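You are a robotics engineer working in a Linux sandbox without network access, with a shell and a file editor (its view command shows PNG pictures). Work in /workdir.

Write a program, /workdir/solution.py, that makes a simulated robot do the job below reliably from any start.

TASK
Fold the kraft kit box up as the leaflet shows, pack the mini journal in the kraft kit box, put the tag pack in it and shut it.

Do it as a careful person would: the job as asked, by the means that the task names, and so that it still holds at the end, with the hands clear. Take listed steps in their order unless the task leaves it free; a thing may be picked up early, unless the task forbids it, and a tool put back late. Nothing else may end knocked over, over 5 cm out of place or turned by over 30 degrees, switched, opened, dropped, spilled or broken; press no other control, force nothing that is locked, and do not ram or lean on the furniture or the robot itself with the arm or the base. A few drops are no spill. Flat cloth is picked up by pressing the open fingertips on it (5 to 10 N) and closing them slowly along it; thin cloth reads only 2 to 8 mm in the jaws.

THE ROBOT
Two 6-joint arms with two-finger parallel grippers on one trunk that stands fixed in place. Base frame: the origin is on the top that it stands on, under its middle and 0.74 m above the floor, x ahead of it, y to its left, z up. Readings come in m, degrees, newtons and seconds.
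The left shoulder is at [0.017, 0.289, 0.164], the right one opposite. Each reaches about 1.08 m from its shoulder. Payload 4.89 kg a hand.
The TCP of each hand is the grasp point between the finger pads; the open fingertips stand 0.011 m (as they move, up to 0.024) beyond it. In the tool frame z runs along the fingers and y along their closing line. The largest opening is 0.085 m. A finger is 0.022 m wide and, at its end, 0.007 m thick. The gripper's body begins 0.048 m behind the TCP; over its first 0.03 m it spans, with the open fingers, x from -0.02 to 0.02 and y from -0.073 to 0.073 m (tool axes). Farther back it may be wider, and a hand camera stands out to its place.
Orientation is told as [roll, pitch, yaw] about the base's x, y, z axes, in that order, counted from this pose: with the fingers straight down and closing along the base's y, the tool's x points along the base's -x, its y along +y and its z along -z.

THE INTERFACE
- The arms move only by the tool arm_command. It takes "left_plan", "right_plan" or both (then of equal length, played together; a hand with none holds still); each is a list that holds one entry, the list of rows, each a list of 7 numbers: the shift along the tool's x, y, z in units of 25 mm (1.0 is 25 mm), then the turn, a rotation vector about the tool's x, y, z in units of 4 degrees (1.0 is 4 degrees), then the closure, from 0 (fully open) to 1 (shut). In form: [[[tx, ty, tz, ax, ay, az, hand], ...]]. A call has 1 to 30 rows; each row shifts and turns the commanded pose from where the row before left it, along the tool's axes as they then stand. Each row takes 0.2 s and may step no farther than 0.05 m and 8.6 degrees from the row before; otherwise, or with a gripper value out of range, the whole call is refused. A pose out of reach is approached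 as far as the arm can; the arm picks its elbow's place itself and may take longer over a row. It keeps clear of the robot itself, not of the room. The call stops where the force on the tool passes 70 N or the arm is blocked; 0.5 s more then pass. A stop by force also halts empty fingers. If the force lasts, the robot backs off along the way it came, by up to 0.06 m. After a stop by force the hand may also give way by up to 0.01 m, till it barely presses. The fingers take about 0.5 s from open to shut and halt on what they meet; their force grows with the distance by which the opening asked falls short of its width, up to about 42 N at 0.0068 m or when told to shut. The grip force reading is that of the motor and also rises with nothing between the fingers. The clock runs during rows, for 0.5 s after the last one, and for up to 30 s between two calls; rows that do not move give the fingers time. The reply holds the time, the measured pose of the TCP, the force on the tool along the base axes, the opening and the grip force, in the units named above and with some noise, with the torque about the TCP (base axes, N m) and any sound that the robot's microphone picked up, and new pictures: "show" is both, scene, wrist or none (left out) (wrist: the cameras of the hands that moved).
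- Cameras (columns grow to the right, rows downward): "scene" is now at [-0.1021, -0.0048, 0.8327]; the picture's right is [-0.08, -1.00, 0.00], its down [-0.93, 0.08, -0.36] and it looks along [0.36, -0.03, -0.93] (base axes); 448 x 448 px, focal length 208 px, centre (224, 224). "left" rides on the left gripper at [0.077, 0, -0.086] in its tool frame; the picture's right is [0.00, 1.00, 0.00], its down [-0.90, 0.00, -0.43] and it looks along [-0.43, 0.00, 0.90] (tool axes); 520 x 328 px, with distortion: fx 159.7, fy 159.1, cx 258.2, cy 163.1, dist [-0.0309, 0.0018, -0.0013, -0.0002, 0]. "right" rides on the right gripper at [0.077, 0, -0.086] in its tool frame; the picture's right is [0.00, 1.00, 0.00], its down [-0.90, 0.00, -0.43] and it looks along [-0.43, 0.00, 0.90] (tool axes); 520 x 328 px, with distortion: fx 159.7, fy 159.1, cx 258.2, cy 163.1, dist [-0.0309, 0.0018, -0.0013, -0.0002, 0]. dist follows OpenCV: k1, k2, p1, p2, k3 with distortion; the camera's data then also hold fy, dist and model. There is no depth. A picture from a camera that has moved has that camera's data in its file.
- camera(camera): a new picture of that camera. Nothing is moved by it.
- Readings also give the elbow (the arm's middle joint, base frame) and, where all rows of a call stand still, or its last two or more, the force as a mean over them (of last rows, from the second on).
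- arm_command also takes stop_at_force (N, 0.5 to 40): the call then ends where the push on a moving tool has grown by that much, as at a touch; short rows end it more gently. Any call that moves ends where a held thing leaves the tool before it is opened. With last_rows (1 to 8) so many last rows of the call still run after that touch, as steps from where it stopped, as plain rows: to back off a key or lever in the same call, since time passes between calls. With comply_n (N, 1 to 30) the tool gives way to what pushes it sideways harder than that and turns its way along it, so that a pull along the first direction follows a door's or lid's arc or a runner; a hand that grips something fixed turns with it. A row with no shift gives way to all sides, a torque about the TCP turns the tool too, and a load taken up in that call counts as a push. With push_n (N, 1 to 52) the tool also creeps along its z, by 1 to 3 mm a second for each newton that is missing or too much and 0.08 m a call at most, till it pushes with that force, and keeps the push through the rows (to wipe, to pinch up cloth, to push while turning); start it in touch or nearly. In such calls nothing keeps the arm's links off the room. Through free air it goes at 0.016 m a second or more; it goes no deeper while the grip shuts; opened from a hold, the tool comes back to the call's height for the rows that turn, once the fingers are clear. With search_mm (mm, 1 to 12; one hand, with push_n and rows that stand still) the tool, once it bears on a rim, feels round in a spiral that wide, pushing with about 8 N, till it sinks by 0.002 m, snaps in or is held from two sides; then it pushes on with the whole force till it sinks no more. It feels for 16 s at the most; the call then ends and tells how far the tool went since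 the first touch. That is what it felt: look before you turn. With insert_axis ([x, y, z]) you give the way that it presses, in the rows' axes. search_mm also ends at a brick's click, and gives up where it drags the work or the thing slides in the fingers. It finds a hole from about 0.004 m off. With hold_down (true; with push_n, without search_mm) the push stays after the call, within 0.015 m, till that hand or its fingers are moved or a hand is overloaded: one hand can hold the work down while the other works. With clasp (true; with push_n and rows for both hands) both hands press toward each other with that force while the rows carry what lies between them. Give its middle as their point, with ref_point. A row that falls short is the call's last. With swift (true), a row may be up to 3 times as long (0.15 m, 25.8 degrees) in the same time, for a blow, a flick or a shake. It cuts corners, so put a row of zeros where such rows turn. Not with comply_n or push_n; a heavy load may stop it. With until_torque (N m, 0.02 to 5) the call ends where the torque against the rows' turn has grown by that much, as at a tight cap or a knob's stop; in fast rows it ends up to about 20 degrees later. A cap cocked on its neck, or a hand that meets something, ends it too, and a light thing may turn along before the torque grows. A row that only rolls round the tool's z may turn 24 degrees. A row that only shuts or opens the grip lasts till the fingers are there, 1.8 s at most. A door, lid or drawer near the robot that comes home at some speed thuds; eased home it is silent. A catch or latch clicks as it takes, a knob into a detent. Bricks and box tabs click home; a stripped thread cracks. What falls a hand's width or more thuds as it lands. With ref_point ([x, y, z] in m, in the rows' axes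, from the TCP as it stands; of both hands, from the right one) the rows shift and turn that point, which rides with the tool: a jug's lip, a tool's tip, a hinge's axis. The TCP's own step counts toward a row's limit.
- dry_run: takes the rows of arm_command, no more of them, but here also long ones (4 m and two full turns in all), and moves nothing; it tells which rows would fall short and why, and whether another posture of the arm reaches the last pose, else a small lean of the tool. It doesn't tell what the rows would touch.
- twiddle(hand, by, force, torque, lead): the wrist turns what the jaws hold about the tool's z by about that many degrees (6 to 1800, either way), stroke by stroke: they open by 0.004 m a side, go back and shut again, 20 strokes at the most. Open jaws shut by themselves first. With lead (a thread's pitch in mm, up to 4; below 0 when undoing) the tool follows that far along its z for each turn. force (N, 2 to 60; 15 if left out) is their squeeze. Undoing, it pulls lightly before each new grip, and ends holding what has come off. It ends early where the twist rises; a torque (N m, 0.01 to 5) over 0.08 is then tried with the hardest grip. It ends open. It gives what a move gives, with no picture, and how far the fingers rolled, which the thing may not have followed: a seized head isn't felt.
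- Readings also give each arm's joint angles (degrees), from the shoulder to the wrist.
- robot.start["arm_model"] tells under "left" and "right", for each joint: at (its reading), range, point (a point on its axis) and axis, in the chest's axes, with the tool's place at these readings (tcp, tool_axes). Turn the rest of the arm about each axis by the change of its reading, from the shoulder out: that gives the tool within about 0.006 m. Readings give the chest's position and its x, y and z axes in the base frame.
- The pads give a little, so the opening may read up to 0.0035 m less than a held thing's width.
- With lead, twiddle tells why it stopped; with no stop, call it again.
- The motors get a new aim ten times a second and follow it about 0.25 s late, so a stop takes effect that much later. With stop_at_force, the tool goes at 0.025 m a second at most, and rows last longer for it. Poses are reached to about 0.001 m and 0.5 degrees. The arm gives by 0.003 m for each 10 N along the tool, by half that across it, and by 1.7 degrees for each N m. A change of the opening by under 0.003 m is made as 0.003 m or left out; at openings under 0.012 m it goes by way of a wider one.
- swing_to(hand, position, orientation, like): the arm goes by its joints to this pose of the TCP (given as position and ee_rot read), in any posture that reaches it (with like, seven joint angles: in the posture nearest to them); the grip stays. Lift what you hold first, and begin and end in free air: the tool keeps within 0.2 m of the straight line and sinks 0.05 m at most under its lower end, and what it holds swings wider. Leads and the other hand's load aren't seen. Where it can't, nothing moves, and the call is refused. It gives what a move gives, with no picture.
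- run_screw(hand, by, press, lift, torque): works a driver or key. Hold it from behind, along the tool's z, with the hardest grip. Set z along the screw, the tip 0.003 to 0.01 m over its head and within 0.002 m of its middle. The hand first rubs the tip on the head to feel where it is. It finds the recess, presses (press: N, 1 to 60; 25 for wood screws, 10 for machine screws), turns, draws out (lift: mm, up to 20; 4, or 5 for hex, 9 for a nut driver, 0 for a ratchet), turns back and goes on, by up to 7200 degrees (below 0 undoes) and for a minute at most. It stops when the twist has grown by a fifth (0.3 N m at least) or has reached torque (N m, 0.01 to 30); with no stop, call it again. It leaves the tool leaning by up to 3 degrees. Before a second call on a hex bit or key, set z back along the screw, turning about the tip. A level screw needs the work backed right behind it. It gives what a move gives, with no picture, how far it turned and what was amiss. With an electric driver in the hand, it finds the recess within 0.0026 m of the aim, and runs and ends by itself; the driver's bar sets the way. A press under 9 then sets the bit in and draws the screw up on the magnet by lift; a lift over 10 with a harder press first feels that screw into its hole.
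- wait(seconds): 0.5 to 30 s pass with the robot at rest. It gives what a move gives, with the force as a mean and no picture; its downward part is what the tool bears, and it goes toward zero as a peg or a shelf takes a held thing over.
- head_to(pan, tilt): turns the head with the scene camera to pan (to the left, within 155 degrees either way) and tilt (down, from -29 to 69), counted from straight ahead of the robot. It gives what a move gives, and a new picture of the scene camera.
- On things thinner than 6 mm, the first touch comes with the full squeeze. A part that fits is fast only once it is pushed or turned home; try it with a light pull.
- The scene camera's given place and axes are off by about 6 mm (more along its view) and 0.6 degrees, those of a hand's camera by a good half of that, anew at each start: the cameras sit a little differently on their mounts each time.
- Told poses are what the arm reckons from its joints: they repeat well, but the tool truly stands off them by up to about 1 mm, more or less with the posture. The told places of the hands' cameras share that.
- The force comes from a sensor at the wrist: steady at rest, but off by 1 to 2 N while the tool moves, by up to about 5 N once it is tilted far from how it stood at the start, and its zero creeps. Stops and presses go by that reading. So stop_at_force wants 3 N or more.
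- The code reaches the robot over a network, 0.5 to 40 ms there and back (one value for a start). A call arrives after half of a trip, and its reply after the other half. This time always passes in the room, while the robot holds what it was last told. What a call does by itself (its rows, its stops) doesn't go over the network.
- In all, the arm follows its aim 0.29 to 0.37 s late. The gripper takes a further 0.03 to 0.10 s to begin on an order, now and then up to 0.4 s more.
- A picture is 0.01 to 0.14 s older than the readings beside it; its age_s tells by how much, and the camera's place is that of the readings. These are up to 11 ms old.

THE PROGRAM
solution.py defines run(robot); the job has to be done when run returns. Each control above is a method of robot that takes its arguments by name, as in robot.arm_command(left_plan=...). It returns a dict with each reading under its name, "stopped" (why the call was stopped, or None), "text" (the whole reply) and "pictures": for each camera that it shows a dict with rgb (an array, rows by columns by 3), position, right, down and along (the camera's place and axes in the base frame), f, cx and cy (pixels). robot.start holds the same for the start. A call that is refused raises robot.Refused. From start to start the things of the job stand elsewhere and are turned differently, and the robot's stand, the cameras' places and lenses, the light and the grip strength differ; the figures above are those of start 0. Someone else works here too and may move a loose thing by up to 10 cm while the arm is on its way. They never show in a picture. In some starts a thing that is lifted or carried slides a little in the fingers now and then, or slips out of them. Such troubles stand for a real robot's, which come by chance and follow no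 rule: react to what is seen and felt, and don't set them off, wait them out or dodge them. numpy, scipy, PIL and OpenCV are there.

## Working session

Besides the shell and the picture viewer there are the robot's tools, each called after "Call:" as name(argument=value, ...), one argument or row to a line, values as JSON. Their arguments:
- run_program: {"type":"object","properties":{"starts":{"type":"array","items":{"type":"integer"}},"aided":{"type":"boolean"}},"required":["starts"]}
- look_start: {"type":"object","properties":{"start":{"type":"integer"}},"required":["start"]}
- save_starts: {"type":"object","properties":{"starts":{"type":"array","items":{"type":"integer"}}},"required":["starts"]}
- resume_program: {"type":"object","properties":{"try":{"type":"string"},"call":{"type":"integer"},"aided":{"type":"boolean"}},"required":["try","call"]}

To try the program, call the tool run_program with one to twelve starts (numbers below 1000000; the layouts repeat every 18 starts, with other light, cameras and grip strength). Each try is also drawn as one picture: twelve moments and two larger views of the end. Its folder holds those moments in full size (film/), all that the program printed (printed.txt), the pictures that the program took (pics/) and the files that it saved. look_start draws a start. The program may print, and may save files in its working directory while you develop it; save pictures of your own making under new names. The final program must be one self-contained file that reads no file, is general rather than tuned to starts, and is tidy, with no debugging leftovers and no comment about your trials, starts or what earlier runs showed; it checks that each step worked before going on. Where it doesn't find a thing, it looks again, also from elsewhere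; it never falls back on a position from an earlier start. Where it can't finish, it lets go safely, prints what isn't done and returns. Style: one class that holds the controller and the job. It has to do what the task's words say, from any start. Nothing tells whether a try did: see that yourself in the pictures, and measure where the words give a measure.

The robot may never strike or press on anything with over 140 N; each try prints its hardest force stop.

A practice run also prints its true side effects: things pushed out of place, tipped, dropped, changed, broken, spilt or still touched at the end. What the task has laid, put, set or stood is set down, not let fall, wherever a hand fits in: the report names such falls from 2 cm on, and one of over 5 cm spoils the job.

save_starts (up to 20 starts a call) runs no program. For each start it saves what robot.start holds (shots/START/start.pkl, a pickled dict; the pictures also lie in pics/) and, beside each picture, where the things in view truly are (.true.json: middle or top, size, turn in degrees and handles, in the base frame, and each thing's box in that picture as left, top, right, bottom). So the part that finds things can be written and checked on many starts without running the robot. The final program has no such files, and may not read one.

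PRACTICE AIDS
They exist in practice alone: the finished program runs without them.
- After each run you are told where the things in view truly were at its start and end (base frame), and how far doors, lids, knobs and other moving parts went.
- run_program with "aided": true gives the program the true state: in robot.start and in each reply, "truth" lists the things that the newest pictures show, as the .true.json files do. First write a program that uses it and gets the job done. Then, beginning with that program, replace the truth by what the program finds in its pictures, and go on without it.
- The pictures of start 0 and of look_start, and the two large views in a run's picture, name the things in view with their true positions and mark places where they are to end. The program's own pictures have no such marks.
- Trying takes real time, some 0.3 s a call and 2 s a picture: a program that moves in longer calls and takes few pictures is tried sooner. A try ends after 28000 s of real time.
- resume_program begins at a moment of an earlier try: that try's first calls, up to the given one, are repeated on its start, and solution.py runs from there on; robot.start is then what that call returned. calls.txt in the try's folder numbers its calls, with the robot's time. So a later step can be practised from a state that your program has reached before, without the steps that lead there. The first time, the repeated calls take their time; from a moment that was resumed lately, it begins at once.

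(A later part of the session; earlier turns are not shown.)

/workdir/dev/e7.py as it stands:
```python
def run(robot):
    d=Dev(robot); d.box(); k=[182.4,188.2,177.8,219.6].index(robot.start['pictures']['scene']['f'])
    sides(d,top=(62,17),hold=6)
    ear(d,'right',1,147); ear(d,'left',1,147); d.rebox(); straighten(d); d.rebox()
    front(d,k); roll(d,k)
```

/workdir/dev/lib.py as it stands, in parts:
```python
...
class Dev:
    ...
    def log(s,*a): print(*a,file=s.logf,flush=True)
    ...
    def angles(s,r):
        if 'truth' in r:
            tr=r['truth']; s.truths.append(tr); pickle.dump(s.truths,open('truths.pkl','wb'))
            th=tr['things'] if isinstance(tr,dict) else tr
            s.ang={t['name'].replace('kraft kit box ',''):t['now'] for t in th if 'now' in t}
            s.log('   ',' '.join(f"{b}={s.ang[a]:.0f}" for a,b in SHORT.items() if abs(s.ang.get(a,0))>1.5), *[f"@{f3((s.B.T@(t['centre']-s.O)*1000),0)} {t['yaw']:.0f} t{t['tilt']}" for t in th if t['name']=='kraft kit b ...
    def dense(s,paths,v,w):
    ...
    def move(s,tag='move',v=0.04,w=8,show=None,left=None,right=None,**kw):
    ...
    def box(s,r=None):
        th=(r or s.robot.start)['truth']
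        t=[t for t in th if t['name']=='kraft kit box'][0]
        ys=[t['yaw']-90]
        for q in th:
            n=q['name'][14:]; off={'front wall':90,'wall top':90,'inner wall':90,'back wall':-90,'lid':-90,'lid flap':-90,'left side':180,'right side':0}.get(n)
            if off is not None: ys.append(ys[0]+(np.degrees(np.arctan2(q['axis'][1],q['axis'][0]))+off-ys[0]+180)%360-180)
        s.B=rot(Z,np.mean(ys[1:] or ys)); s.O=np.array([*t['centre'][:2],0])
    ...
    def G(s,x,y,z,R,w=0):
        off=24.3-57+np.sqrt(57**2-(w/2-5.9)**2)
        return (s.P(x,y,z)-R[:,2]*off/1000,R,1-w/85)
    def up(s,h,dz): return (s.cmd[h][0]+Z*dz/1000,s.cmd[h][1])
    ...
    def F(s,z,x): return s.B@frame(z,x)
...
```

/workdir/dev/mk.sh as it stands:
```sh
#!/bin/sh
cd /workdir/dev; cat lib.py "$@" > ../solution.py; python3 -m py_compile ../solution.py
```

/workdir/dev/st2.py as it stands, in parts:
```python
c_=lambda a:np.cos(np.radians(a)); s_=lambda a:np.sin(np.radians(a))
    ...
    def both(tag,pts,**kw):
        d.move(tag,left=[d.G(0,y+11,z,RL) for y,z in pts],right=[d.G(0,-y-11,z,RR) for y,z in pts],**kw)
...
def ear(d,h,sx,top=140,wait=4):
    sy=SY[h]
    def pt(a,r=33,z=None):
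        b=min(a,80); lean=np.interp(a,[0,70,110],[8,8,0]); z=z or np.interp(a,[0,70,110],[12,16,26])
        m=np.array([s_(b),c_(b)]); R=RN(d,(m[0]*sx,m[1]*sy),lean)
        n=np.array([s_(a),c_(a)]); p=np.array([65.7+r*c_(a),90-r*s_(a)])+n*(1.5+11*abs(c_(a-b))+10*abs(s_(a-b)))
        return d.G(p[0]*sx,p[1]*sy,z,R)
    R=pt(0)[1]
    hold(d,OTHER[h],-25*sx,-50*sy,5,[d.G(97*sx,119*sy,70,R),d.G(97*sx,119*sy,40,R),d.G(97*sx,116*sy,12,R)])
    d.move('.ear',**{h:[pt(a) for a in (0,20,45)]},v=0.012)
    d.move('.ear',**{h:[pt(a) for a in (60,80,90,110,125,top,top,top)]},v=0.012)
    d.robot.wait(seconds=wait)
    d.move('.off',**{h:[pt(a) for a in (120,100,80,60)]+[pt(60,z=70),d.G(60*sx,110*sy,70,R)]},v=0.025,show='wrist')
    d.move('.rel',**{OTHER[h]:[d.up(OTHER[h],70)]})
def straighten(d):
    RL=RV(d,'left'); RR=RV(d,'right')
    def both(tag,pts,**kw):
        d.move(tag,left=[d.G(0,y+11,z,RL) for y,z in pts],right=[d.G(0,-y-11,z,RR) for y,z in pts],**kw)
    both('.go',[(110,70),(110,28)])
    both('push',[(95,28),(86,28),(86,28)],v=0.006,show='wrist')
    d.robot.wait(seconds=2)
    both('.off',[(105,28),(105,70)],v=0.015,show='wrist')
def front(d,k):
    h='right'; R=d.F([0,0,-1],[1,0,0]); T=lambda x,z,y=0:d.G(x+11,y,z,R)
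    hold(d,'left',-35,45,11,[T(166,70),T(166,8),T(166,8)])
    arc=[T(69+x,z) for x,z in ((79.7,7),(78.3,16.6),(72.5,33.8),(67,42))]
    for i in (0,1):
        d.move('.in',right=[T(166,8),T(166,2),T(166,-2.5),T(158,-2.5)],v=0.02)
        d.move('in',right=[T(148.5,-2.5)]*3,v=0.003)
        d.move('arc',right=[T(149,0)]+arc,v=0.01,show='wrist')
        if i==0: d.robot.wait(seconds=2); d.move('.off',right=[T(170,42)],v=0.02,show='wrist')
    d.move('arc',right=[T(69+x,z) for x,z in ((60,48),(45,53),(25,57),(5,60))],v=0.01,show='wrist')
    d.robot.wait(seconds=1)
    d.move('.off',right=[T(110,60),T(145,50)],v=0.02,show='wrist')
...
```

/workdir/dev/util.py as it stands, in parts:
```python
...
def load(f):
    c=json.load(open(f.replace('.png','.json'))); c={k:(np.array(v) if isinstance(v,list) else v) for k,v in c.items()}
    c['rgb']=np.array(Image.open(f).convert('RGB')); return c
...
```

```bash
cd /workdir; cat runs/016_start7/log.txt | cut -c1-200; echo;  tail -n +8 runs/016_start61/log.txt | cut -c1-200
```

```text
sides 24s | L p[0.0 116.4 59.9] F[0.2 -0.5 -0.1] | R p[0.0 -115.6 59.9] F[-0.0 -0.2 -0.4]
    S+=84 S-=85 E+=-4 E-=-6 e+=-5 e-=-6 @[-0 -1 2] 117 t0
    S+=84 S-=77 E+=-4 E-=83 e+=-5 e-=-6 @[0 0 2] 117 t0
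    S+=78 S-=77 E+=83 E-=83 e+=-5 e-=-6 @[0 0 2] 117 t0
push 65s | L p[-0.1 97.9 27.9] F[0.2 3.2 0.4] | R p[-0.3 -97.7 28.2] F[-0.4 -4.3 0.5]
    S+=92 S-=92 E+=83 E-=83 e+=-5 e-=-6 @[0 0 2] 117 t0
    S+=84 S-=85 E+=83 E-=83 e+=-5 e-=-6 @[0 0 2] 117 t0
in 76s | R p[162.6 -0.2 -0.4] e[2.9 -0.2 2.1] F[11.1 -0.4 3.4]
arc 78s | R p[149.0 -0.9 42.6] e[2.0 -0.8 0.6] F[7.4 -1.4 1.9]
    S+=84 S-=85 E+=83 E-=83 F=20 T=13 I=11 e+=-5 e-=-6 @[-1 -0 1] 117 t0
    S+=84 S-=85 E+=83 E-=83 F=4 e+=-5 e-=-6 @[-1 -0 1] 117 t0
in 85s | R p[161.8 -0.1 -0.3] e[2.2 -0.1 2.2] F[9.4 -0.1 4.4]
arc 87s | R p[147.2 -0.7 41.2] F[4.2 -0.7 0.1]
    S+=84 S-=85 E+=83 E-=83 F=26 T=9 I=8 e+=-5 e-=-6 @[-1 -0 1] 117 t0
arc 90s | R p[84.2 0.4 59.7] F[2.4 0.9 0.2]
    S+=83 S-=83 E+=88 E-=88 F=83 T=6 I=4 e+=-5 e-=-6 @[-1 -0 1] 117 t0
    S+=83 S-=83 E+=83 E-=83 F=42 e+=-5 e-=-6 @[-1 -0 1] 117 t0
roll 100s | R p[75.2 -19.8 72.5] e[-0.8 0.2 2.2] F[1.0 -1.3 4.7] w33.1
    S+=82 S-=82 E+=88 E-=88 F=84 T=8 I=7 e+=-5 e-=-6 @[-0 -1 1] 117 t0
roll 102s | R p[61.7 -19.6 60.9] e[-1.3 0.4 1.5] F[1.3 -1.9 4.0] w34.3
    S+=82 S-=82 E+=89 E-=89 F=87 T=8 I=7 e+=-5 e-=-6 @[-0 -1 1] 117 t0
roll 104s | R p[57.5 -19.5 46.9] e[0.2 0.4 4.2] F[4.5 0.2 8.3] w36.7
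    S+=82 S-=82 E+=97 E-=97 F=91 T=6 I=2 e+=-5 e-=-6 @[-0 -1 1] 117 t0
roll 105s | R p[59.2 -19.7 43.2] e[0.8 0.3 12.5] a1.0 F[0.5 -2.7 30.2] w37.2
    S+=82 S-=82 E+=90 E-=90 F=90 T=4 I=4 e+=-5 e-=-6 @[-0 -1 1] 117 t0
roll 107s | R p[61.2 -19.6 33.9] e[2.3 0.3 10.7] a1.1 F[3.4 -1.2 23.1] w53.2
    S+=82 S-=82 E+=87 E-=87 F=76 T=14 I=36 e+=-5 e-=-6 @[-0 -1 1] 117 t0
roll 108s | R p[64.7 -19.5 32.2] e[1.9 0.4 9.3] a1.1 F[3.5 -0.8 21.0] w53.6
    S+=82 S-=82 E+=85 E-=86 F=70 T=14 I=42 e+=-5 e-=-6 @[-0 -1 1] 117 t0
roll 110s | R p[68.3 -19.5 30.8] e[2.4 0.4 8.7] a1.1 F[5.7 -2.1 20.0] w54.0
    S+=82 S-=82 E+=84 E-=84 F=66 T=14 I=47 e+=-5 e-=-6 @[-0 -1 1] 117 t0
roll 116s | R p[68.1 -19.5 30.7] e[2.1 0.4 8.9] a1.1 F[6.0 -2.0 19.5] w54.0
    S+=82 S-=82 E+=84 E-=84 F=66 T=14 I=48 e+=-5 e-=-6 @[-1 -2 1] 117 t0
rel 125s | R p[64.3 -19.5 70.0] e[-1.3 0.5 -0.1] F[0.9 -0.2 -0.3] w31.6 STOP in row 5 (right hand): the held thing left th
    S+=81 S-=82 E+=85 E-=86 F=71 T=2 I=25 e+=-5 e-=-6 @[-2 -1 2] 117 t0

in 78s | R p[162.1 -0.1 0.2] e[2.4 -0.1 2.7] F[9.8 0.7 4.2]
arc 80s | R p[148.6 -0.5 43.0] e[1.5 -0.4 1.0] F[7.1 -1.2 2.0]
    S+=84 S-=85 E+=84 E-=83 F=20 T=12 I=11 e+=-5 e-=-6 @[-1 -0 1] 117 t0
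    S+=84 S-=85 E+=84 E-=83 F=4 e+=-5 e-=-6 @[-1 -0 1] 117 t0
in 87s | R p[161.1 0.4 0.1] e[1.6 0.4 2.6] F[6.7 0.9 5.0]
arc 88s | R p[146.8 -0.0 41.9] F[3.2 -0.5 -0.3]
    S+=84 S-=85 E+=84 E-=83 F=27 T=9 I=7 e+=-5 e-=-6 @[-2 -1 2] 117 t0
arc 91s | R p[84.4 -0.0 60.0] F[2.3 -1.4 1.6]
    S+=83 S-=83 E+=88 E-=88 F=83 T=6 I=4 e+=-5 e-=-6 @[-2 -1 1] 117 t0
    S+=83 S-=83 E+=84 E-=83 F=42 e+=-5 e-=-6 @[-2 -1 1] 117 t0
    S+=90 S-=83 E+=86 E-=83 F=42 e+=-5 e-=-6 @[-1 -0 2] 117 t0
roll 108s | R p[74.6 -20.1 71.8] e[-1.4 -0.2 1.6] F[1.7 -0.6 3.4] w32.5
    S+=90 S-=83 E+=89 E-=88 F=84 T=6 I=5 e+=-5 e-=-6 @[-1 -2 2] 117 t0
roll 110s | R p[61.5 -20.1 61.1] e[-1.5 -0.2 1.7] F[0.5 -1.5 4.7] w33.9
    S+=90 S-=83 E+=89 E-=89 F=87 T=7 I=6 e+=-5 e-=-6 @[-1 -2 2] 117 t0
roll 112s | R p[58.3 -19.9 47.4] e[1.0 0.0 4.8] a0.8 F[6.2 -0.2 9.6] w35.7
    S+=90 S-=82 E+=91 E-=91 F=91 T=5 e+=-5 e-=-6 @[-1 -2 1] 117 t0
roll 114s | R p[59.1 -19.9 37.8] e[0.8 0.1 7.1] a0.9 F[2.4 -2.6 17.9] w37.1
    S+=90 S-=82 E+=96 E-=93 F=91 T=2 I=2 e+=-5 e-=-6 @[-1 -2 1] 117 t0
roll 116s | R p[61.2 -19.6 35.9] e[2.1 0.3 15.2] a1.4 F[2.1 -2.2 35.5] w37.1
    S+=90 S-=82 E+=89 E-=89 F=88 T=4 I=5 e+=-5 e-=-6 @[-1 -2 1] 117 t0
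roll 118s | R p[65.6 -19.6 35.9] e[2.5 0.3 15.7] a1.4 F[3.7 -4.1 37.6] w35.7
    S+=90 S-=82 E+=89 E-=88 F=83 T=7 I=5 e+=-5 e-=-6 @[-1 -2 1] 117 t0
roll 119s | R p[69.3 -19.9 35.2] e[3.2 0.0 15.9] a1.4 F[5.7 -3.5 36.9] w36.0
    S+=90 S-=82 E+=89 E-=87 F=77 T=10 I=7 e+=-5 e-=-6 @[-1 -2 1] 117 t0
roll 125s | R p[69.5 -19.9 35.0] e[3.2 0.0 16.0] a1.4 F[6.6 -3.4 36.2] w36.0
    S+=90 S-=82 E+=89 E-=87 F=77 T=10 I=7 e+=-5 e-=-6 @[-1 -2 1] 117 t0
rel 127s | R p[69.7 -20.0 35.4] e[3.6 -0.1 -35.0] a1.5 F[0.4 -0.2 5.6] w35.1 STOP in row 1 (right hand): the held thing left th
    S+=90 S-=82 E+=89 E-=87 F=78 T=8 I=7 e+=-5 e-=-6 @[-1 -2 2] 117 t0
.rel 128s | L p[-40.6 85.2 14.4] e[-0.5 -1.4 9.2] F[-0.3 0.0 -0.6] w26.1 STOP in row 2 (right hand): the held thing left th
```

```bash
cd /workdir; ls runs/016_start7/pics | grep png | tail -14 | tr '\n' ' '; python3 - <<'EOF'
import glob
from PIL import Image
fs=sorted(glob.glob('runs/016_start7/pics/*right.png'))[-10:-4]
ims=[Image.open(f).crop((100,60,420,328)).resize((480,402)) for f in fs]
W=Image.new('RGB',(1440,804))
for i,m in enumerate(ims): W.paste(m,(i%3*480,i//3*402))
W.save('z.png');print(fs)
EOF
```

```text
042_right.png 046_right.png 047_right.png 050_right.png 053_right.png 054_right.png 056_right.png 057_right.png 058_right.png 059_right.png 061_right.png 062_right.png 064_right.png 064_scene.png ['runs/016_start7/pics/050_right.png', 'runs/016_start7/pics/053_right.png', 'runs/016_start7/pics/054_right.png', 'runs/016_start7/pics/056_right.png', 'runs/016_start7/pics/057_right.png', 'runs/016_start7/pics/058_right.png']
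```

View /workdir/z.png

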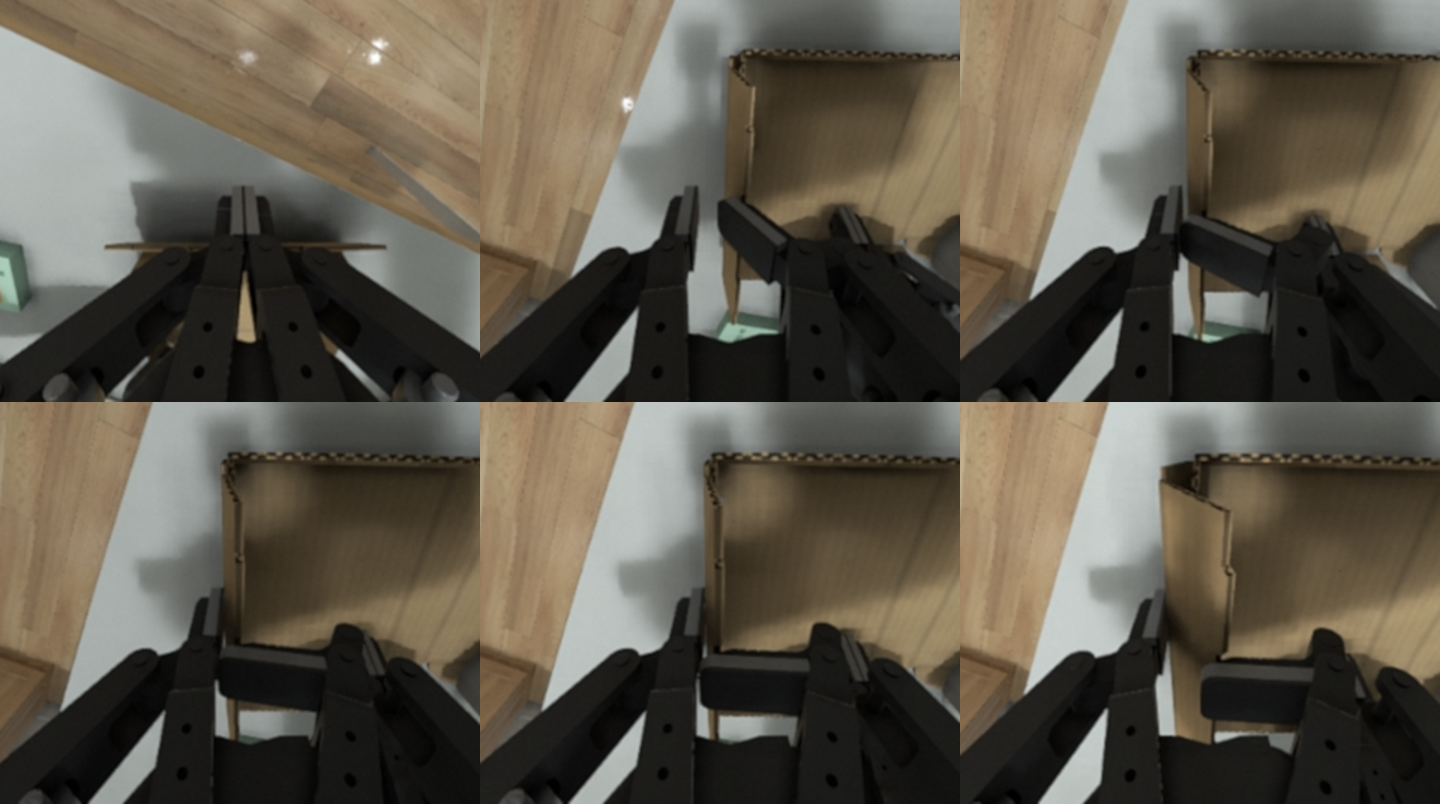

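```bash
cd /workdir/dev; python3 - <<'EOF'
s=open('st2.py').read()
a=s.index("    d.move('arc',right=[T(69+x,z) for x,z in ((60,48)")
s=s[:a]+'''    y=-15
    d.move('arc',right=[T(69+x,z,y) for x,z in ((60,48),(45,55),(25,63),(7,68),(-1,72),(-15,70),(-15,70))],v=0.008,show='wrist')
    for pts in (((41,59),),((29,47),(22,43)),((22,34),),((24,27),(25.5,24)))[:4-k%2]:
        d.move('over',right=[T(x,z,y) for x,z in pts+pts[-1:]],v=0.005,show='wrist')
    d.robot.wait(seconds=5)
    d.move('.off',right=[T(20,36,y),T(14,50,y),T(14,95,y)],v=0.015,show='wrist')
def roll(d,k):
    y=-20
    def T(ax,az,bx,bz):
        t=np.degrees(np.arctan2(az-bz,bx-ax)); R=d.F([-s_(t),0,-c_(t)],[0,-1,0])
        return d.G((ax+bx)/2,y,(az+bz)/2,R,np.hypot(ax-bx,az-bz))
    d.move('.go',right=[T(60,130,130,82),T(60,130,130,82)])
    d.move('go',right=[T(42,72,111,25)],v=0.015,show='wrist')
    d.move('roll',right=[T(10,70,72,27),T(10,70,72,27)],v=0.008,show='wrist')
    for p in ((36,45,71.5,24),(42,30,71.5,22),(52,21,71.5,19),(60.5,18,71,18),(65.6,18,65.7,18)):
        d.move('roll',right=[T(*p)]*3,v=0.004,w=3,show='wrist')
    d.move('.rel',right=[T(50,18,81,18)]*4)
    d.move('rel',right=[T(50,70,81,70)],show='both')
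    d.move('.rel',left=[d.up('left',70)])
'''
s=s.replace("d.move('in',right=[T(148.5","d.move('.in',right=[T(148.5").replace("d.move('arc',right=[T(149,0)]+arc,v=0.01,show='wrist')","d.move('.arc',right=[T(149,0)]+arc,v=0.01)").replace("d.move('.off',right=[T(170,42)],v=0.02,show='wrist')","d.move('.off',right=[T(170,42)],v=0.02)")
s=s.replace("both('push',[(95,28),(86,28),(86,28)],v=0.006,show='wrist')","both('.push',[(95,28),(86,28),(86,28)],v=0.006)")
s=s.replace("d.G(60*sx,110*sy,70,R)]},v=0.025,show='wrist')","d.G(60*sx,110*sy,70,R)]},v=0.025)")
open('st2.py','w').write(s)
s=open('lib.py').read()
s=s.replace("if abs(s.ang.get(a,0))>1.5","if abs(s.ang.get(a,0))>(7 if b[0] in 'eE' else 1.5)")
open('lib.py','w').write(s)
EOF
./mk.sh st2.py e7.py
```

```text
(no output)
```

Call:
run_program(
  starts=[7,61],
  aided=true,
)

```text
start 7: the program ran to its end; ended at 128 s after 51 calls; force stops 1, the hardest at 70 N; side effects: none; picture: runs/017_start7/film.png
truly, at the start (base frame, m): kraft kit box middle [0.22, 0.011, 0.002], turned 118.0 degrees; mini journal middle [0.211, -0.243, 0.009], turned 47.0 degrees; kraft kit box inside top [0.218, 0.01, 0.003], turned 118.0 degrees; tag pack middle [0.138, 0.236, 0.008], turned 101.0 degrees; kraft kit box inner wall middle [0.338, 0.073, 0.002], turned to 0.0 degrees (shut 90.0, open 0.0); kraft kit box left front ear middle [0.349, -0.041, 0.002], turned to 0.0 degrees (shut 90.0, open 0.0); kraft kit box wall top middle [0.319, 0.063, 0.002], turned to -0.0 degrees (shut 90.0, open 0.0); kraft kit box right front ear middle [0.25, 0.147, 0.002], turned to 0.0 degrees (shut 90.0, open 0.0); kraft kit box left side middle [0.269, -0.083, 0.002], turned to 0.0 degrees (shut 90.0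, open 0.0); kraft kit box front wall middle [0.298, 0.052, 0.002], turned to -0.0 degrees (shut 90.0, open 0.0)
truly, at the end (base frame, m): kraft kit box middle [0.225, 0.008, 0.002], turned 117.0 degrees; mini journal middle [0.211, -0.243, 0.009], turned 47.0 degrees; kraft kit box inside top [0.224, 0.008, 0.003], turned 117.0 degrees; tag pack middle [0.138, 0.236, 0.008], turned 101.0 degrees; kraft kit box inner wall middle [0.292, 0.042, 0.047], turned to 51.9 degrees (shut 90.0, open 0.0); kraft kit box wall top middle [0.308, 0.05, 0.036], turned to 49.8 degrees (shut 90.0, open 0.0); kraft kit box front wall middle [0.298, 0.045, 0.017], turned to 51.9 degrees (shut 90.0, open 0.0); kraft kit box left front ear middle [0.315, -0.018, 0.023], turned to 84.0 degrees (shut 90.0, open 0.0); kraft kit box right side middle [0.185, 0.087, 0.021], turned to 84.3 degrees (shut 90.0, open 0.0); kraft kit box right back ear middle [0.106, 0.049, 0.021], turned to -4.6 degrees (shut 90.0, open 0.0); kraft kit box right front ear middle [0.257, 0.097, 0.023], turned to 84.6 degrees (shut 90.0, open 0.0); kraft kit box left side middle [0.265, -0.071, 0.021], turned to 84.3 degrees (shut 90.0, open 0.0); kraft kit box back wall middle [0.146, -0.031, 0.002], turned to 0.0 degrees (shut 90.0, open 0.0); kraft kit box left back ear middle [0.187, -0.112, 0.021], turned to -4.2 degrees (shut 90.0, open 0.0); kraft kit box right lid wing middle [0.026, 0.016, 0.002], turned to 0.0 degrees (shut 90.0, open 0.0); kraft kit box lid middle [0.071, -0.069, 0.002], turned to -0.0 degrees (shut 90.0, open 0.0)
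truly, parts that move: kraft kit box inner wall turns from 90 (shut) to 0 (open) degrees: 0 at the start, -0.4 to 89.5 on the way, 51.9 at the end; kraft kit box left front ear turns from 90 (shut) to 0 (open) degrees: 0 at the start, -17.6 to 145.1 on the way, 84 at the end; kraft kit box wall top turns from 90 (shut) to 0 (open) degrees: -0 at the start, -0.8 to 86.1 on the way, 49.8 at the end; kraft kit box right front ear turns from 90 (shut) to 0 (open) degrees: 0 at the start, -17.7 to 146.3 on the way, 84.6 at the end; kraft kit box left side turns from 90 (shut) to 0 (open) degrees: 0 at the start, 0 to 144.2 on the way, 84.3 at the end; kraft kit box front wall turns from 90 (shut) to 0 (open) degrees: -0 at the start, -0 to 92.1 on the way, 51.9 at the end; kraft kit box right side turns from 90 (shut) to 0 (open) degrees: 0 at the start, 0 to 144.2 on the way, 84.3 at the end; kraft kit box right back ear turns from 90 (shut) to 0 (open) degrees: 0 at the start, -18.1 to 0.1 on the way, -4.6 at the end

start 61: the program ran to its end; ended at 125 s after 50 calls; force stops 1, the hardest at 70 N; side effects: none; picture: runs/017_start61/film.png
truly, at the start (base frame, m): kraft kit box middle [0.22, 0.011, 0.002], turned 118.0 degrees; mini journal middle [0.211, -0.243, 0.009], turned 47.0 degrees; kraft kit box inside top [0.218, 0.01, 0.003], turned 118.0 degrees; tag pack middle [0.138, 0.236, 0.008], turned 101.0 degrees; kraft kit box left front ear middle [0.349, -0.041, 0.002], turned to 0.0 degrees (shut 90.0, open 0.0); kraft kit box left side middle [0.269, -0.083, 0.002], turned to 0.0 degrees (shut 90.0, open 0.0); kraft kit box inner wall middle [0.338, 0.073, 0.002], turned to 0.0 degrees (shut 90.0, open 0.0); kraft kit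 box wall top middle [0.319, 0.063, 0.002], turned to -0.0 degrees (shut 90.0, open 0.0); kraft kit box front wall middle [0.298, 0.052, 0.002], turned to -0.0 degrees (shut 90.0, open 0.0); kraft kit box right front ear middle [0.25, 0.147, 0.002], turned to 0.0 degrees (shut 90.0, open 0.0); kraft kit box left back ear middle [0.191, -0.124, 0.002], turned to 0.0 degrees (shut 90.0, open 0.0)
truly, at the end (base frame, m): kraft kit box middle [0.222, 0.009, 0.002], turned 118.0 degrees; mini journal middle [0.211, -0.243, 0.009], turned 47.0 degrees; kraft kit box inside top [0.221, 0.008, 0.003], turned 118.0 degrees; tag pack middle [0.138, 0.236, 0.008], turned 101.0 degrees; kraft kit box inner wall middle [0.294, 0.047, 0.053], turned to 55.6 degrees (shut 90.0, open 0.0); kraft kit box wall top middle [0.305, 0.053, 0.036], turned to 24.9 degrees (shut 90.0, open 0.0); kraft kit box front wall middle [0.294, 0.047, 0.017], turned to 52.5 degrees (shut 90.0, open 0.0); kraft kit box left front ear middle [0.313, -0.016, 0.023], turned to 83.7 degrees (shut 90.0, open 0.0); kraft kit box right side middle [0.181, 0.087, 0.021], turned to 84.7 degrees (shut 90.0, open 0.0); kraft kit box right back ear middle [0.102, 0.048, 0.021], turned to -6.6 degrees (shut 90.0, open 0.0); kraft kit box right front ear middle [0.253, 0.098, 0.023], turned to 83.7 degrees (shut 90.0, open 0.0); kraft kit box left side middle [0.263, -0.069, 0.021], turned to 83.9 degrees (shut 90.0, open 0.0); kraft kit box back wall middle [0.144, -0.032, 0.002], turned to 0.2 degrees (shut 90.0, open 0.0); kraft kit box left back ear middle [0.186, -0.112, 0.021], turned to -3.1 degrees (shut 90.0, open 0.0); kraft kit box right lid wing middle [0.023, 0.013, 0.002], turned to 0.5 degrees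 (shut 90.0, open 0.0); kraft kit box lid middle [0.07, -0.071, 0.002], turned to -0.3 degrees (shut 90.0, open 0.0)
truly, parts that move: kraft kit box left front ear turns from 90 (shut) to 0 (open) degrees: 0 at the start, -17.3 to 144.8 on the way, 83.7 at the end; kraft kit box left side turns from 90 (shut) to 0 (open) degrees: 0 at the start, 0 to 144 on the way, 83.9 at the end; kraft kit box inner wall turns from 90 (shut) to 0 (open) degrees: 0 at the start, -0.3 to 97.5 on the way, 55.6 at the end; kraft kit box wall top turns from 90 (shut) to 0 (open) degrees: -0 at the start, -0.6 to 69.7 on the way, 24.9 at the end; kraft kit box front wall turns from 90 (shut) to 0 (open) degrees: -0 at the start, -0 to 92 on the way, 52.5 at the end; kraft kit box right front ear turns from 90 (shut) to 0 (open) degrees: 0 at the start, -19.6 to 144.8 on the way, 83.7 at the end; kraft kit box left back ear turns from 90 (shut) to 0 (open) degrees: 0 at the start, -17.7 to 0 on the way, -3.1 at the end; kraft kit box right side turns from 90 (shut) to 0 (open) degrees: 0 at the start, 0 to 144.9 on the way, 84.7 at the end
```

```bash
cd /workdir; tail -n +3 runs/017_start7/log.txt | cut -c1-200; echo;  tail -n +10 runs/017_start61/log.txt | cut -c1-200
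```

```text
    S+=84 S-=84 @[-1 -0 2] 118 t0
    S+=84 S-=84 E+=84 E-=84 @[1 -0 2] 117 t0
arc 94s | R p[65.5 -15.3 70.2] F[4.6 -0.4 0.5]
    S+=83 S-=83 E+=103 E-=102 F=92 T=13 I=10 @[-2 -1 2] 116 t0
over 95s | R p[52.4 -14.8 61.1] e[0.3 0.3 2.1] F[3.5 -1.0 3.9]
    S+=83 S-=83 E+=105 E-=105 F=92 T=39 I=12 @[-2 -1 1] 116 t0
over 97s | R p[33.1 -14.6 45.3] e[-0.0 0.4 2.3] F[2.9 -0.0 5.6]
    S+=83 S-=83 E+=107 E-=105 F=92 T=64 I=23 @[-2 -1 1] 116 t0
over 98s | R p[33.0 -14.7 42.4] e[-0.3 0.3 8.4] a0.7 F[-1.6 -0.9 21.5]
    S+=84 S-=84 E+=106 E-=105 F=92 T=66 I=27 @[-2 -1 1] 116 t0
over 100s | R p[34.8 -15.0 25.4] e[-1.7 0.0 1.4] F[-2.6 0.2 5.9]
    S+=88 S-=88 E+=89 E-=89 F=87 T=86 I=55 @[-2 -1 1] 116 t0
    S+=84 S-=84 E+=85 E-=84 F=52 T=49 I=29 @[-2 -1 1] 116 t0
go 112s | R p[76.3 -19.7 49.2] F[-1.4 -0.2 -1.8] w85.2
    S+=84 S-=84 E+=85 E-=84 F=52 T=49 I=29 @[-2 -1 1] 116 t0
roll 114s | R p[41.6 -19.7 49.0] F[2.0 -1.3 -0.8] w75.6
    S+=84 S-=83 E+=87 E-=87 F=78 T=49 I=29 @[-2 -1 1] 116 t0
roll 116s | R p[53.1 -19.9 34.4] F[-1.1 0.3 -0.4] w39.6
    S+=84 S-=84 E+=88 E-=88 F=84 T=62 I=33 @[-2 -2 1] 116 t0
roll 118s | R p[55.6 -20.0 28.0] e[-1.0 0.1 2.0] F[-3.4 0.4 3.7] w30.4 STOP in row 8 (right hand): the held thing left th
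    S+=85 S-=85 E+=89 E-=89 F=85 T=68 I=54 @[-2 -2 2] 116 t0
roll 120s | R p[59.6 -20.1 20.5] e[-2.0 -0.1 0.5] F[-3.2 0.6 4.8] w19.6 STOP in row 6 (right hand): the held thing left th
    S+=88 S-=88 E+=89 E-=89 F=88 T=86 I=67 @[-1 -3 2] 116 t0
roll 122s | R p[65.5 -19.6 20.4] e[-0.1 0.5 2.4] F[-2.7 -0.5 6.7] w16.1
    S+=88 S-=88 E+=89 E-=89 F=88 T=86 I=77 @[2 -3 2] 117 t0
roll 123s | R p[65.9 -19.6 20.5] e[0.5 0.4 2.8] F[-2.5 0.3 8.9] w13.9
    S+=88 S-=88 E+=90 E-=90 F=89 T=78 I=90 @[2 -3 1] 117 t0
rel 127s | R p[66.0 -20.1 69.8] F[-0.3 -0.3 -0.1] w31.6
    S+=84 S-=84 E+=85 E-=84 F=52 T=50 I=52 @[4 -4 2] 117 t0

over 98s | R p[33.5 -14.8 43.1] e[0.2 0.2 9.1] a0.8 F[-1.1 -1.2 22.7]
    S+=83 S-=83 E+=106 E-=104 F=92 T=64 I=28 @[-2 -1 1] 116 t0
    S+=85 S-=84 E+=84 E-=84 F=52 T=38 I=13 @[-2 -1 1] 116 t0
go 110s | R p[76.3 -19.9 49.2] F[-2.0 0.3 0.9] w84.7
    S+=85 S-=84 E+=84 E-=84 F=52 T=38 I=13 @[-2 -1 1] 116 t0
roll 112s | R p[41.8 -19.5 49.1] F[1.0 1.5 2.0] w76.3
    S+=84 S-=83 E+=87 E-=87 F=78 T=38 I=13 @[-2 -1 1] 116 t0
roll 114s | R p[56.5 -20.5 36.4] e[2.3 -0.5 1.3] F[4.5 -1.1 2.6] w46.7
    S+=83 S-=83 E+=86 E-=86 F=69 T=56 I=23 @[-2 -1 1] 116 t0
roll 116s | R p[58.2 -20.3 29.2] e[1.0 -0.3 2.3] F[3.7 -2.4 4.6] w40.0
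    S+=83 S-=83 E+=86 E-=86 F=70 T=17 I=84 @[-2 -2 1] 116 t0
roll 118s | R p[63.2 -20.5 24.4] e[1.2 -0.5 3.0] F[4.4 -3.0 7.9] w38.3
    S+=83 S-=83 E+=85 E-=85 F=66 T=18 I=96 @[-2 -2 1] 116 t0
roll 120s | R p[64.2 -20.4 23.1] e[-1.4 -0.3 3.5] F[-2.4 -3.8 9.7] w38.3
    S+=86 S-=86 E+=86 E-=86 F=66 T=22 I=98 @[-2 -2 1] 116 t0
roll 121s | R p[64.5 -20.2 23.0] e[-1.1 -0.2 3.7] F[-4.1 -2.8 11.5] w38.3
    S+=86 S-=86 E+=86 E-=86 F=66 T=22 I=98 @[-2 -2 1] 116 t0
rel 124s | R p[65.6 -19.6 64.8] e[0.3 0.4 -5.2] F[-0.0 0.6 1.0] w30.7 STOP in row 2 (left hand): F passed its limit at 7
    S+=85 S-=84 E+=84 E-=84 F=52 T=25 I=56 @[1 -2 2] 118 t0
```

```bash
cd /workdir; tail -12 runs/017_start7/calls.txt | cut -c1-330; tail -5 runs/017_start61/calls.txt | cut -c1-330; cat runs/017_start7/printed.txt | tail -5; head -3 runs/017_start7/log.txt | cut -c1-300
```

```text
40 107.3 s arm_command
41 110.6 s arm_command
42 112.0 s arm_command
43 113.9 s arm_command
44 115.9 s arm_command
45 118.3 s arm_command
46 120.3 s arm_command
47 122.0 s arm_command
48 123.2 s arm_command
49 125.7 s arm_command
50 126.8 s arm_command
51 127.8 s arm_command
46 119.5 s arm_command
47 120.8 s arm_command
48 122.7 s arm_command
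49 124.0 s arm_command
50 125.2 s arm_command
.down 6s | L p[-0.3 141.0 0.2] e[-0.2 2.0 0.2] F[0.4 -0.2 0.5] | R p[0.3 -139.7 0.3] F[0.0 -0.4 0.3] STOP in row 6 (left hand): F passed its limit at 7
sides 25s | L p[-0.2 115.7 60.2] F[0.6 -0.4 -0.5] | R p[-0.5 -116.0 60.3] F[-0.2 -0.1 -0.3]
    S+=84 S-=84 @[-1 -0 2] 118 t0
```

```bash
cd /workdir; python3 - <<'EOF'
import glob
from PIL import Image
fs=sorted(glob.glob('runs/017_start7/pics/*right.png'))[-7:-1]
ims=[Image.open(f).crop((140,40,380,260)).resize((420,385),Image.BICUBIC) for f in fs]
W=Image.new('RGB',(1260,770))
for i,m in enumerate(ims): W.paste(m,(i%3*420,i//3*385))
W.save('z.png');print(fs)
EOF
```

```text
['runs/017_start7/pics/060_right.png', 'runs/017_start7/pics/061_right.png', 'runs/017_start7/pics/062_right.png', 'runs/017_start7/pics/064_right.png', 'runs/017_start7/pics/065_right.png', 'runs/017_start7/pics/066_right.png']
```

View /workdir/z.png

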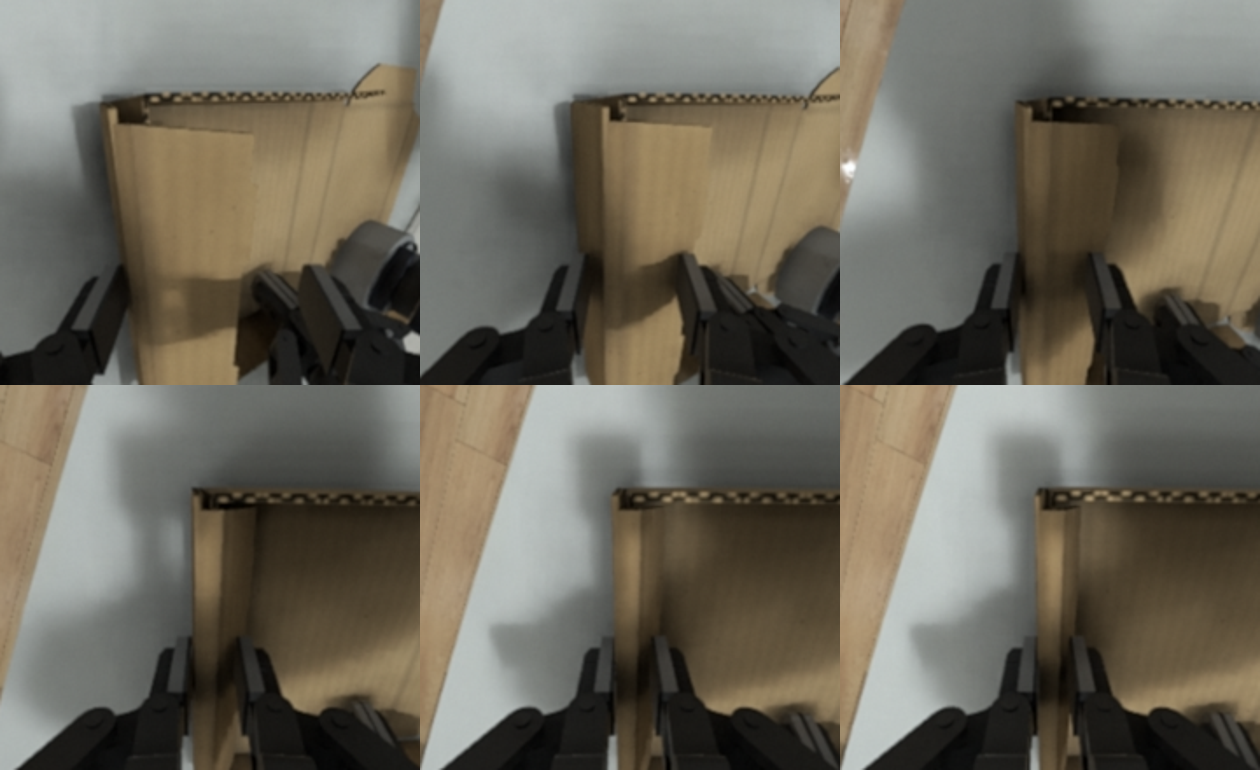

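```bash
cd /workdir/dev; cat > e10.py <<'EOF'
def run(robot):
    d=Dev(robot); d.angles(robot.start); d.box(); y=-18
    d.log(robot.start['left_wrist_force'],robot.start['right_width'])
    def T(ax,az,bx,bz):
        t=np.degrees(np.arctan2(az-bz,bx-ax)); R=d.F([-s_(t),0,-c_(t)],[0,-1,0])
        return d.G((ax+bx)/2,y,(az+bz)/2,R,np.hypot(ax-bx,az-bz))
    for p in ((50,14,71.5,14),(48,9,71.5,9),(55,10,71,10),(59,12,71,12),(65.6,13,65.7,13),(65.6,15,65.7,15),(65.6,11,65.7,11),(65.6,8,65.7,8)):
        d.move('roll',right=[T(*p)]*3,v=0.004,w=3,show='wrist')
    d.move('.rel',right=[T(50,12,81,12)]*4)
    d.move('rel',right=[T(50,70,81,70)],show='both')
    d.move('.rel',left=[d.up('left',70)])
EOF
./mk.sh st2.py e10.py
```

```text
(no output)
```

Call:
resume_program(
  try="017_start7",
  call=46,
  aided=true,
)

```text
start 7: the program ran to its end; ended at 136 s after 11 calls; force stops 1, the hardest at 70 N; side effects: none; picture: runs/018_start7/film.png
truly, at the start (base frame, m): kraft kit box middle [0.22, 0.011, 0.002], turned 118.0 degrees; mini journal middle [0.211, -0.243, 0.009], turned 47.0 degrees; kraft kit box inside top [0.218, 0.01, 0.003], turned 118.0 degrees; tag pack middle [0.138, 0.236, 0.008], turned 101.0 degrees; kraft kit box inner wall middle [0.338, 0.073, 0.002], turned to 0.0 degrees (shut 90.0, open 0.0); kraft kit box left front ear middle [0.349, -0.041, 0.002], turned to 0.0 degrees (shut 90.0, open 0.0); kraft kit box wall top middle [0.319, 0.063, 0.002], turned to -0.0 degrees (shut 90.0, open 0.0); kraft kit box right front ear middle [0.25, 0.147, 0.002], turned to 0.0 degrees (shut 90.0, open 0.0); kraft kit box left side middle [0.269, -0.083, 0.002], turned to 0.0 degrees (shut 90.0, open 0.0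); kraft kit box front wall middle [0.298, 0.052, 0.002], turned to -0.0 degrees (shut 90.0, open 0.0)
truly, at the end (base frame, m): kraft kit box middle [0.22, 0.008, 0.002], turned 116.0 degrees; mini journal middle [0.211, -0.243, 0.009], turned 47.0 degrees; kraft kit box inside top [0.218, 0.007, 0.003], turned 116.0 degrees; tag pack middle [0.138, 0.236, 0.008], turned 101.0 degrees; kraft kit box wall top middle [0.279, 0.037, 0.042], turned to 73.0 degrees (shut 90.0, open 0.0); kraft kit box inner wall middle [0.276, 0.035, 0.023], turned to 105.5 degrees (shut 90.0, open 0.0); kraft kit box front wall middle [0.282, 0.039, 0.021], turned to 89.6 degrees (shut 90.0, open 0.0); kraft kit box left front ear middle [0.307, -0.02, 0.022], turned to 89.5 degrees (shut 90.0, open 0.0); kraft kit box right side middle [0.182, 0.086, 0.021], turned to 87.9 degrees (shut 90.0, open 0.0); kraft kit box right back ear middle [0.102, 0.049, 0.021], turned to -4.6 degrees (shut 90.0, open 0.0); kraft kit box right front ear middle [0.251, 0.094, 0.022], turned to 89.5 degrees (shut 90.0, open 0.0); kraft kit box left side middle [0.258, -0.07, 0.021], turned to 87.9 degrees (shut 90.0, open 0.0); kraft kit box back wall middle [0.14, -0.031, 0.002], turned to 0.0 degrees (shut 90.0, open 0.0); kraft kit box left back ear middle [0.18, -0.11, 0.021], turned to -4.2 degrees (shut 90.0, open 0.0); kraft kit box lid middle [0.065, -0.068, 0.002], turned to 0.0 degrees (shut 90.0, open 0.0); kraft kit box right lid wing middle [0.021, 0.018, 0.002], turned to 0.2 degrees (shut 90.0, open 0.0)
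truly, parts that move: kraft kit box inner wall turns from 90 (shut) to 0 (open) degrees: 0 at the start, -0.4 to 109.3 on the way, 105.5 at the end; kraft kit box left front ear turns from 90 (shut) to 0 (open) degrees: 0 at the start, -17.6 to 145.1 on the way, 89.5 at the end; kraft kit box wall top turns from 90 (shut) to 0 (open) degrees: -0 at the start, -0.8 to 92.6 on the way, 73 at the end; kraft kit box right front ear turns from 90 (shut) to 0 (open) degrees: 0 at the start, -17.7 to 146.3 on the way, 89.5 at the end; kraft kit box left side turns from 90 (shut) to 0 (open) degrees: 0 at the start, 0 to 144.2 on the way, 87.9 at the end; kraft kit box front wall turns from 90 (shut) to 0 (open) degrees: -0 at the start, -0 to 92.1 on the way, 89.6 at the end; kraft kit box right side turns from 90 (shut) to 0 (open) degrees: 0 at the start, 0 to 144.2 on the way, 87.9 at the end; kraft kit box right back ear turns from 90 (shut) to 0 (open) degrees: 0 at the start, -18.1 to 0.1 on the way, -4.6 at the end
```

```bash
cd /workdir; ls runs | tail -2; cat runs/018*/log.txt | cut -c1-200
```

```text
017_start7
018_start7
    S+=88 S-=88 E+=89 E-=89 F=88 T=86 I=67 @[220 7 2] 116 t0
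[0.8, 0.0, 0.2] 0.0196
roll 123s | R p[61.2 -17.5 14.3] F[-0.5 -0.3 2.8] w23.2
    S+=89 S-=89 E+=90 E-=90 F=89 T=89 I=64 @[1 0 2] 116 t0
roll 124s | R p[60.8 -17.8 10.3] e[1.0 0.1 1.3] F[1.7 0.1 5.1] w22.8
    S+=89 S-=89 E+=90 E-=90 F=90 T=93 I=63 @[1 0 2] 116 t0
roll 126s | R p[63.2 -17.9 10.5] F[-1.2 0.3 1.5] w19.2
    S+=88 S-=88 E+=89 E-=89 F=88 T=85 I=77 @[1 0 2] 116 t0
roll 127s | R p[65.4 -17.7 11.9] F[-1.3 0.0 0.7] w16.3
    S+=88 S-=88 E+=89 E-=89 F=88 T=78 I=89 @[3 1 2] 116 t1
roll 129s | R p[66.4 -18.1 11.9] F[-0.3 -0.0 -1.3] w9.2
    S+=88 S-=88 E+=90 E-=90 F=90 T=71 I=109 @[0 1 2] 116 t0
roll 130s | R p[66.2 -18.1 13.6] F[0.4 -0.3 -2.3] w9.2
    S+=88 S-=88 E+=90 E-=90 F=90 T=71 I=109 @[0 1 3] 116 t1
roll 131s | R p[65.9 -17.6 10.7] F[0.4 -0.2 0.5] w9.2
    S+=88 S-=88 E+=90 E-=90 F=90 T=71 I=109 @[0 1 2] 116 t0
roll 132s | R p[66.1 -17.5 10.6] e[0.4 0.5 2.9] F[-2.3 -1.0 8.2] w9.2
    S+=88 S-=88 E+=90 E-=90 F=90 T=72 I=109 @[0 1 2] 116 t0
rel 135s | R p[66.0 -17.7 69.9] F[-0.3 -0.1 0.0] w31.2
    S+=88 S-=88 E+=90 E-=90 F=90 T=73 I=106 @[0 1 2] 116 t0
```

```bash
cd /workdir; python3 - <<'EOF'
import json,glob,numpy as np
for s in range(18):
    th={}
    for c in('scene','left','right'):
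        try: t=json.load(open(f'shots/{s}/pics/000_{c}.true.json'))
        except: continue
        for q in (t['things'] if isinstance(t,dict) else t): th[q['name']]=q
    b=th['kraft kit box']; ps=np.radians(b['yaw']-90); B=np.array([[np.cos(ps),-np.sin(ps)],[np.sin(ps),np.cos(ps)]])
    o=f"{s:2d} box {b['centre'][0]:.3f} {b['centre'][1]:+.3f} psi {(b['yaw']-90+180)%360-180:+4.0f}"
    for n in('mini journal','tag pack'):
        if n in th:
            q=th[n]; l=B.T@(np.array(q['centre'][:2])-b['centre'][:2])*1000
            o+=f" | {n[:4]} {q['centre'][0]:.3f} {q['centre'][1]:+.3f} yaw {q['yaw']%180:3.0f} loc({l[0]:+4.0f},{l[1]:+4.0f})"
        else: o+=' | hidden'
    print(o,[n for n in th if not n.startswith(('kraft','mini','tag'))])
EOF
```

```text
 0 box 0.159 -0.016 psi  +13 | mini 0.123 -0.281 yaw   3 loc( -95,-250) | tag  0.158 +0.194 yaw 100 loc( +46,+205) []
 1 box 0.205 -0.090 psi  -11 | mini 0.207 -0.297 yaw  15 loc( +41,-203) | tag  0.263 +0.183 yaw  38 loc(  +5,+279) []
 2 box 0.195 +0.011 psi  +12 | mini 0.194 -0.279 yaw  28 loc( -61,-283) | tag  0.209 +0.187 yaw 126 loc( +50,+169) []
 3 box 0.170 +0.016 psi  +14 | mini 0.142 -0.239 yaw 120 loc( -89,-241) | tag  0.228 +0.210 yaw 131 loc(+103,+174) []
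 4 box 0.199 -0.034 psi  +36 | mini 0.116 -0.285 yaw  85 loc(-215,-154) | tag  0.190 +0.202 yaw 126 loc(+131,+196) []
 5 box 0.182 -0.083 psi   -9 | mini 0.188 -0.261 yaw  38 loc( +34,-175) | tag  0.160 +0.242 yaw  73 loc( -73,+318) []
 6 box 0.154 +0.056 psi   -3 | mini 0.196 -0.229 yaw 176 loc( +57,-282) | tag  0.223 +0.228 yaw 120 loc( +60,+175) []
 7 box 0.220 +0.011 psi  +28 | mini 0.211 -0.243 yaw  47 loc(-127,-220) | tag  0.138 +0.236 yaw 101 loc( +33,+237) []
 8 box 0.197 +0.049 psi   -7 | mini 0.110 -0.199 yaw  78 loc( -56,-257) | tag  0.175 +0.305 yaw   1 loc( -53,+251) ['pink t-shirt']
 9 box 0.164 +0.010 psi  -23 | mini 0.162 -0.212 yaw 137 loc( +85,-205) | tag  0.212 +0.290 yaw 112 loc( -65,+276) []
10 box 0.211 -0.062 psi  -20 | mini 0.134 -0.233 yaw 125 loc( -14,-187) | tag  0.138 +0.195 yaw  44 loc(-156,+217) []
11 box 0.159 -0.093 psi   -1 | mini 0.200 -0.277 yaw   4 loc( +44,-183) | tag  0.154 +0.208 yaw 146 loc( -10,+301) []
12 box 0.220 +0.061 psi  -36 | mini 0.111 -0.190 yaw 143 loc( +59,-267) | tag  0.210 +0.351 yaw 105 loc(-179,+229) ['pink t-shirt']
13 box 0.160 -0.040 psi +167 | mini 0.092 +0.245 yaw   4 loc(+130,-262) | tag  0.095 -0.228 yaw  45 loc( +21,+198) ['kit box leaflet']
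14 box 0.177 +0.122 psi  -21 | mini 0.155 -0.162 yaw 120 loc( +81,-273) | tag  0.179 +0.311 yaw  68 loc( -66,+177) ['pink t-shirt']
15 box 0.249 -0.017 psi  -16 | mini 0.194 -0.200 yaw 148 loc(  -2,-191) | tag  0.166 +0.313 yaw 133 loc(-171,+294) ['pink t-shirt']
16 box 0.210 +0.071 psi   -6 | mini 0.170 -0.284 yaw 128 loc(  -3,-357) | tag  0.189 +0.254 yaw  79 loc( -40,+180) []
17 box 0.216 +0.104 psi   +7 | mini 0.204 -0.131 yaw   1 loc( -41,-232) | tag  0.238 +0.294 yaw  69 loc( +45,+186) ['pink t-shirt']
```

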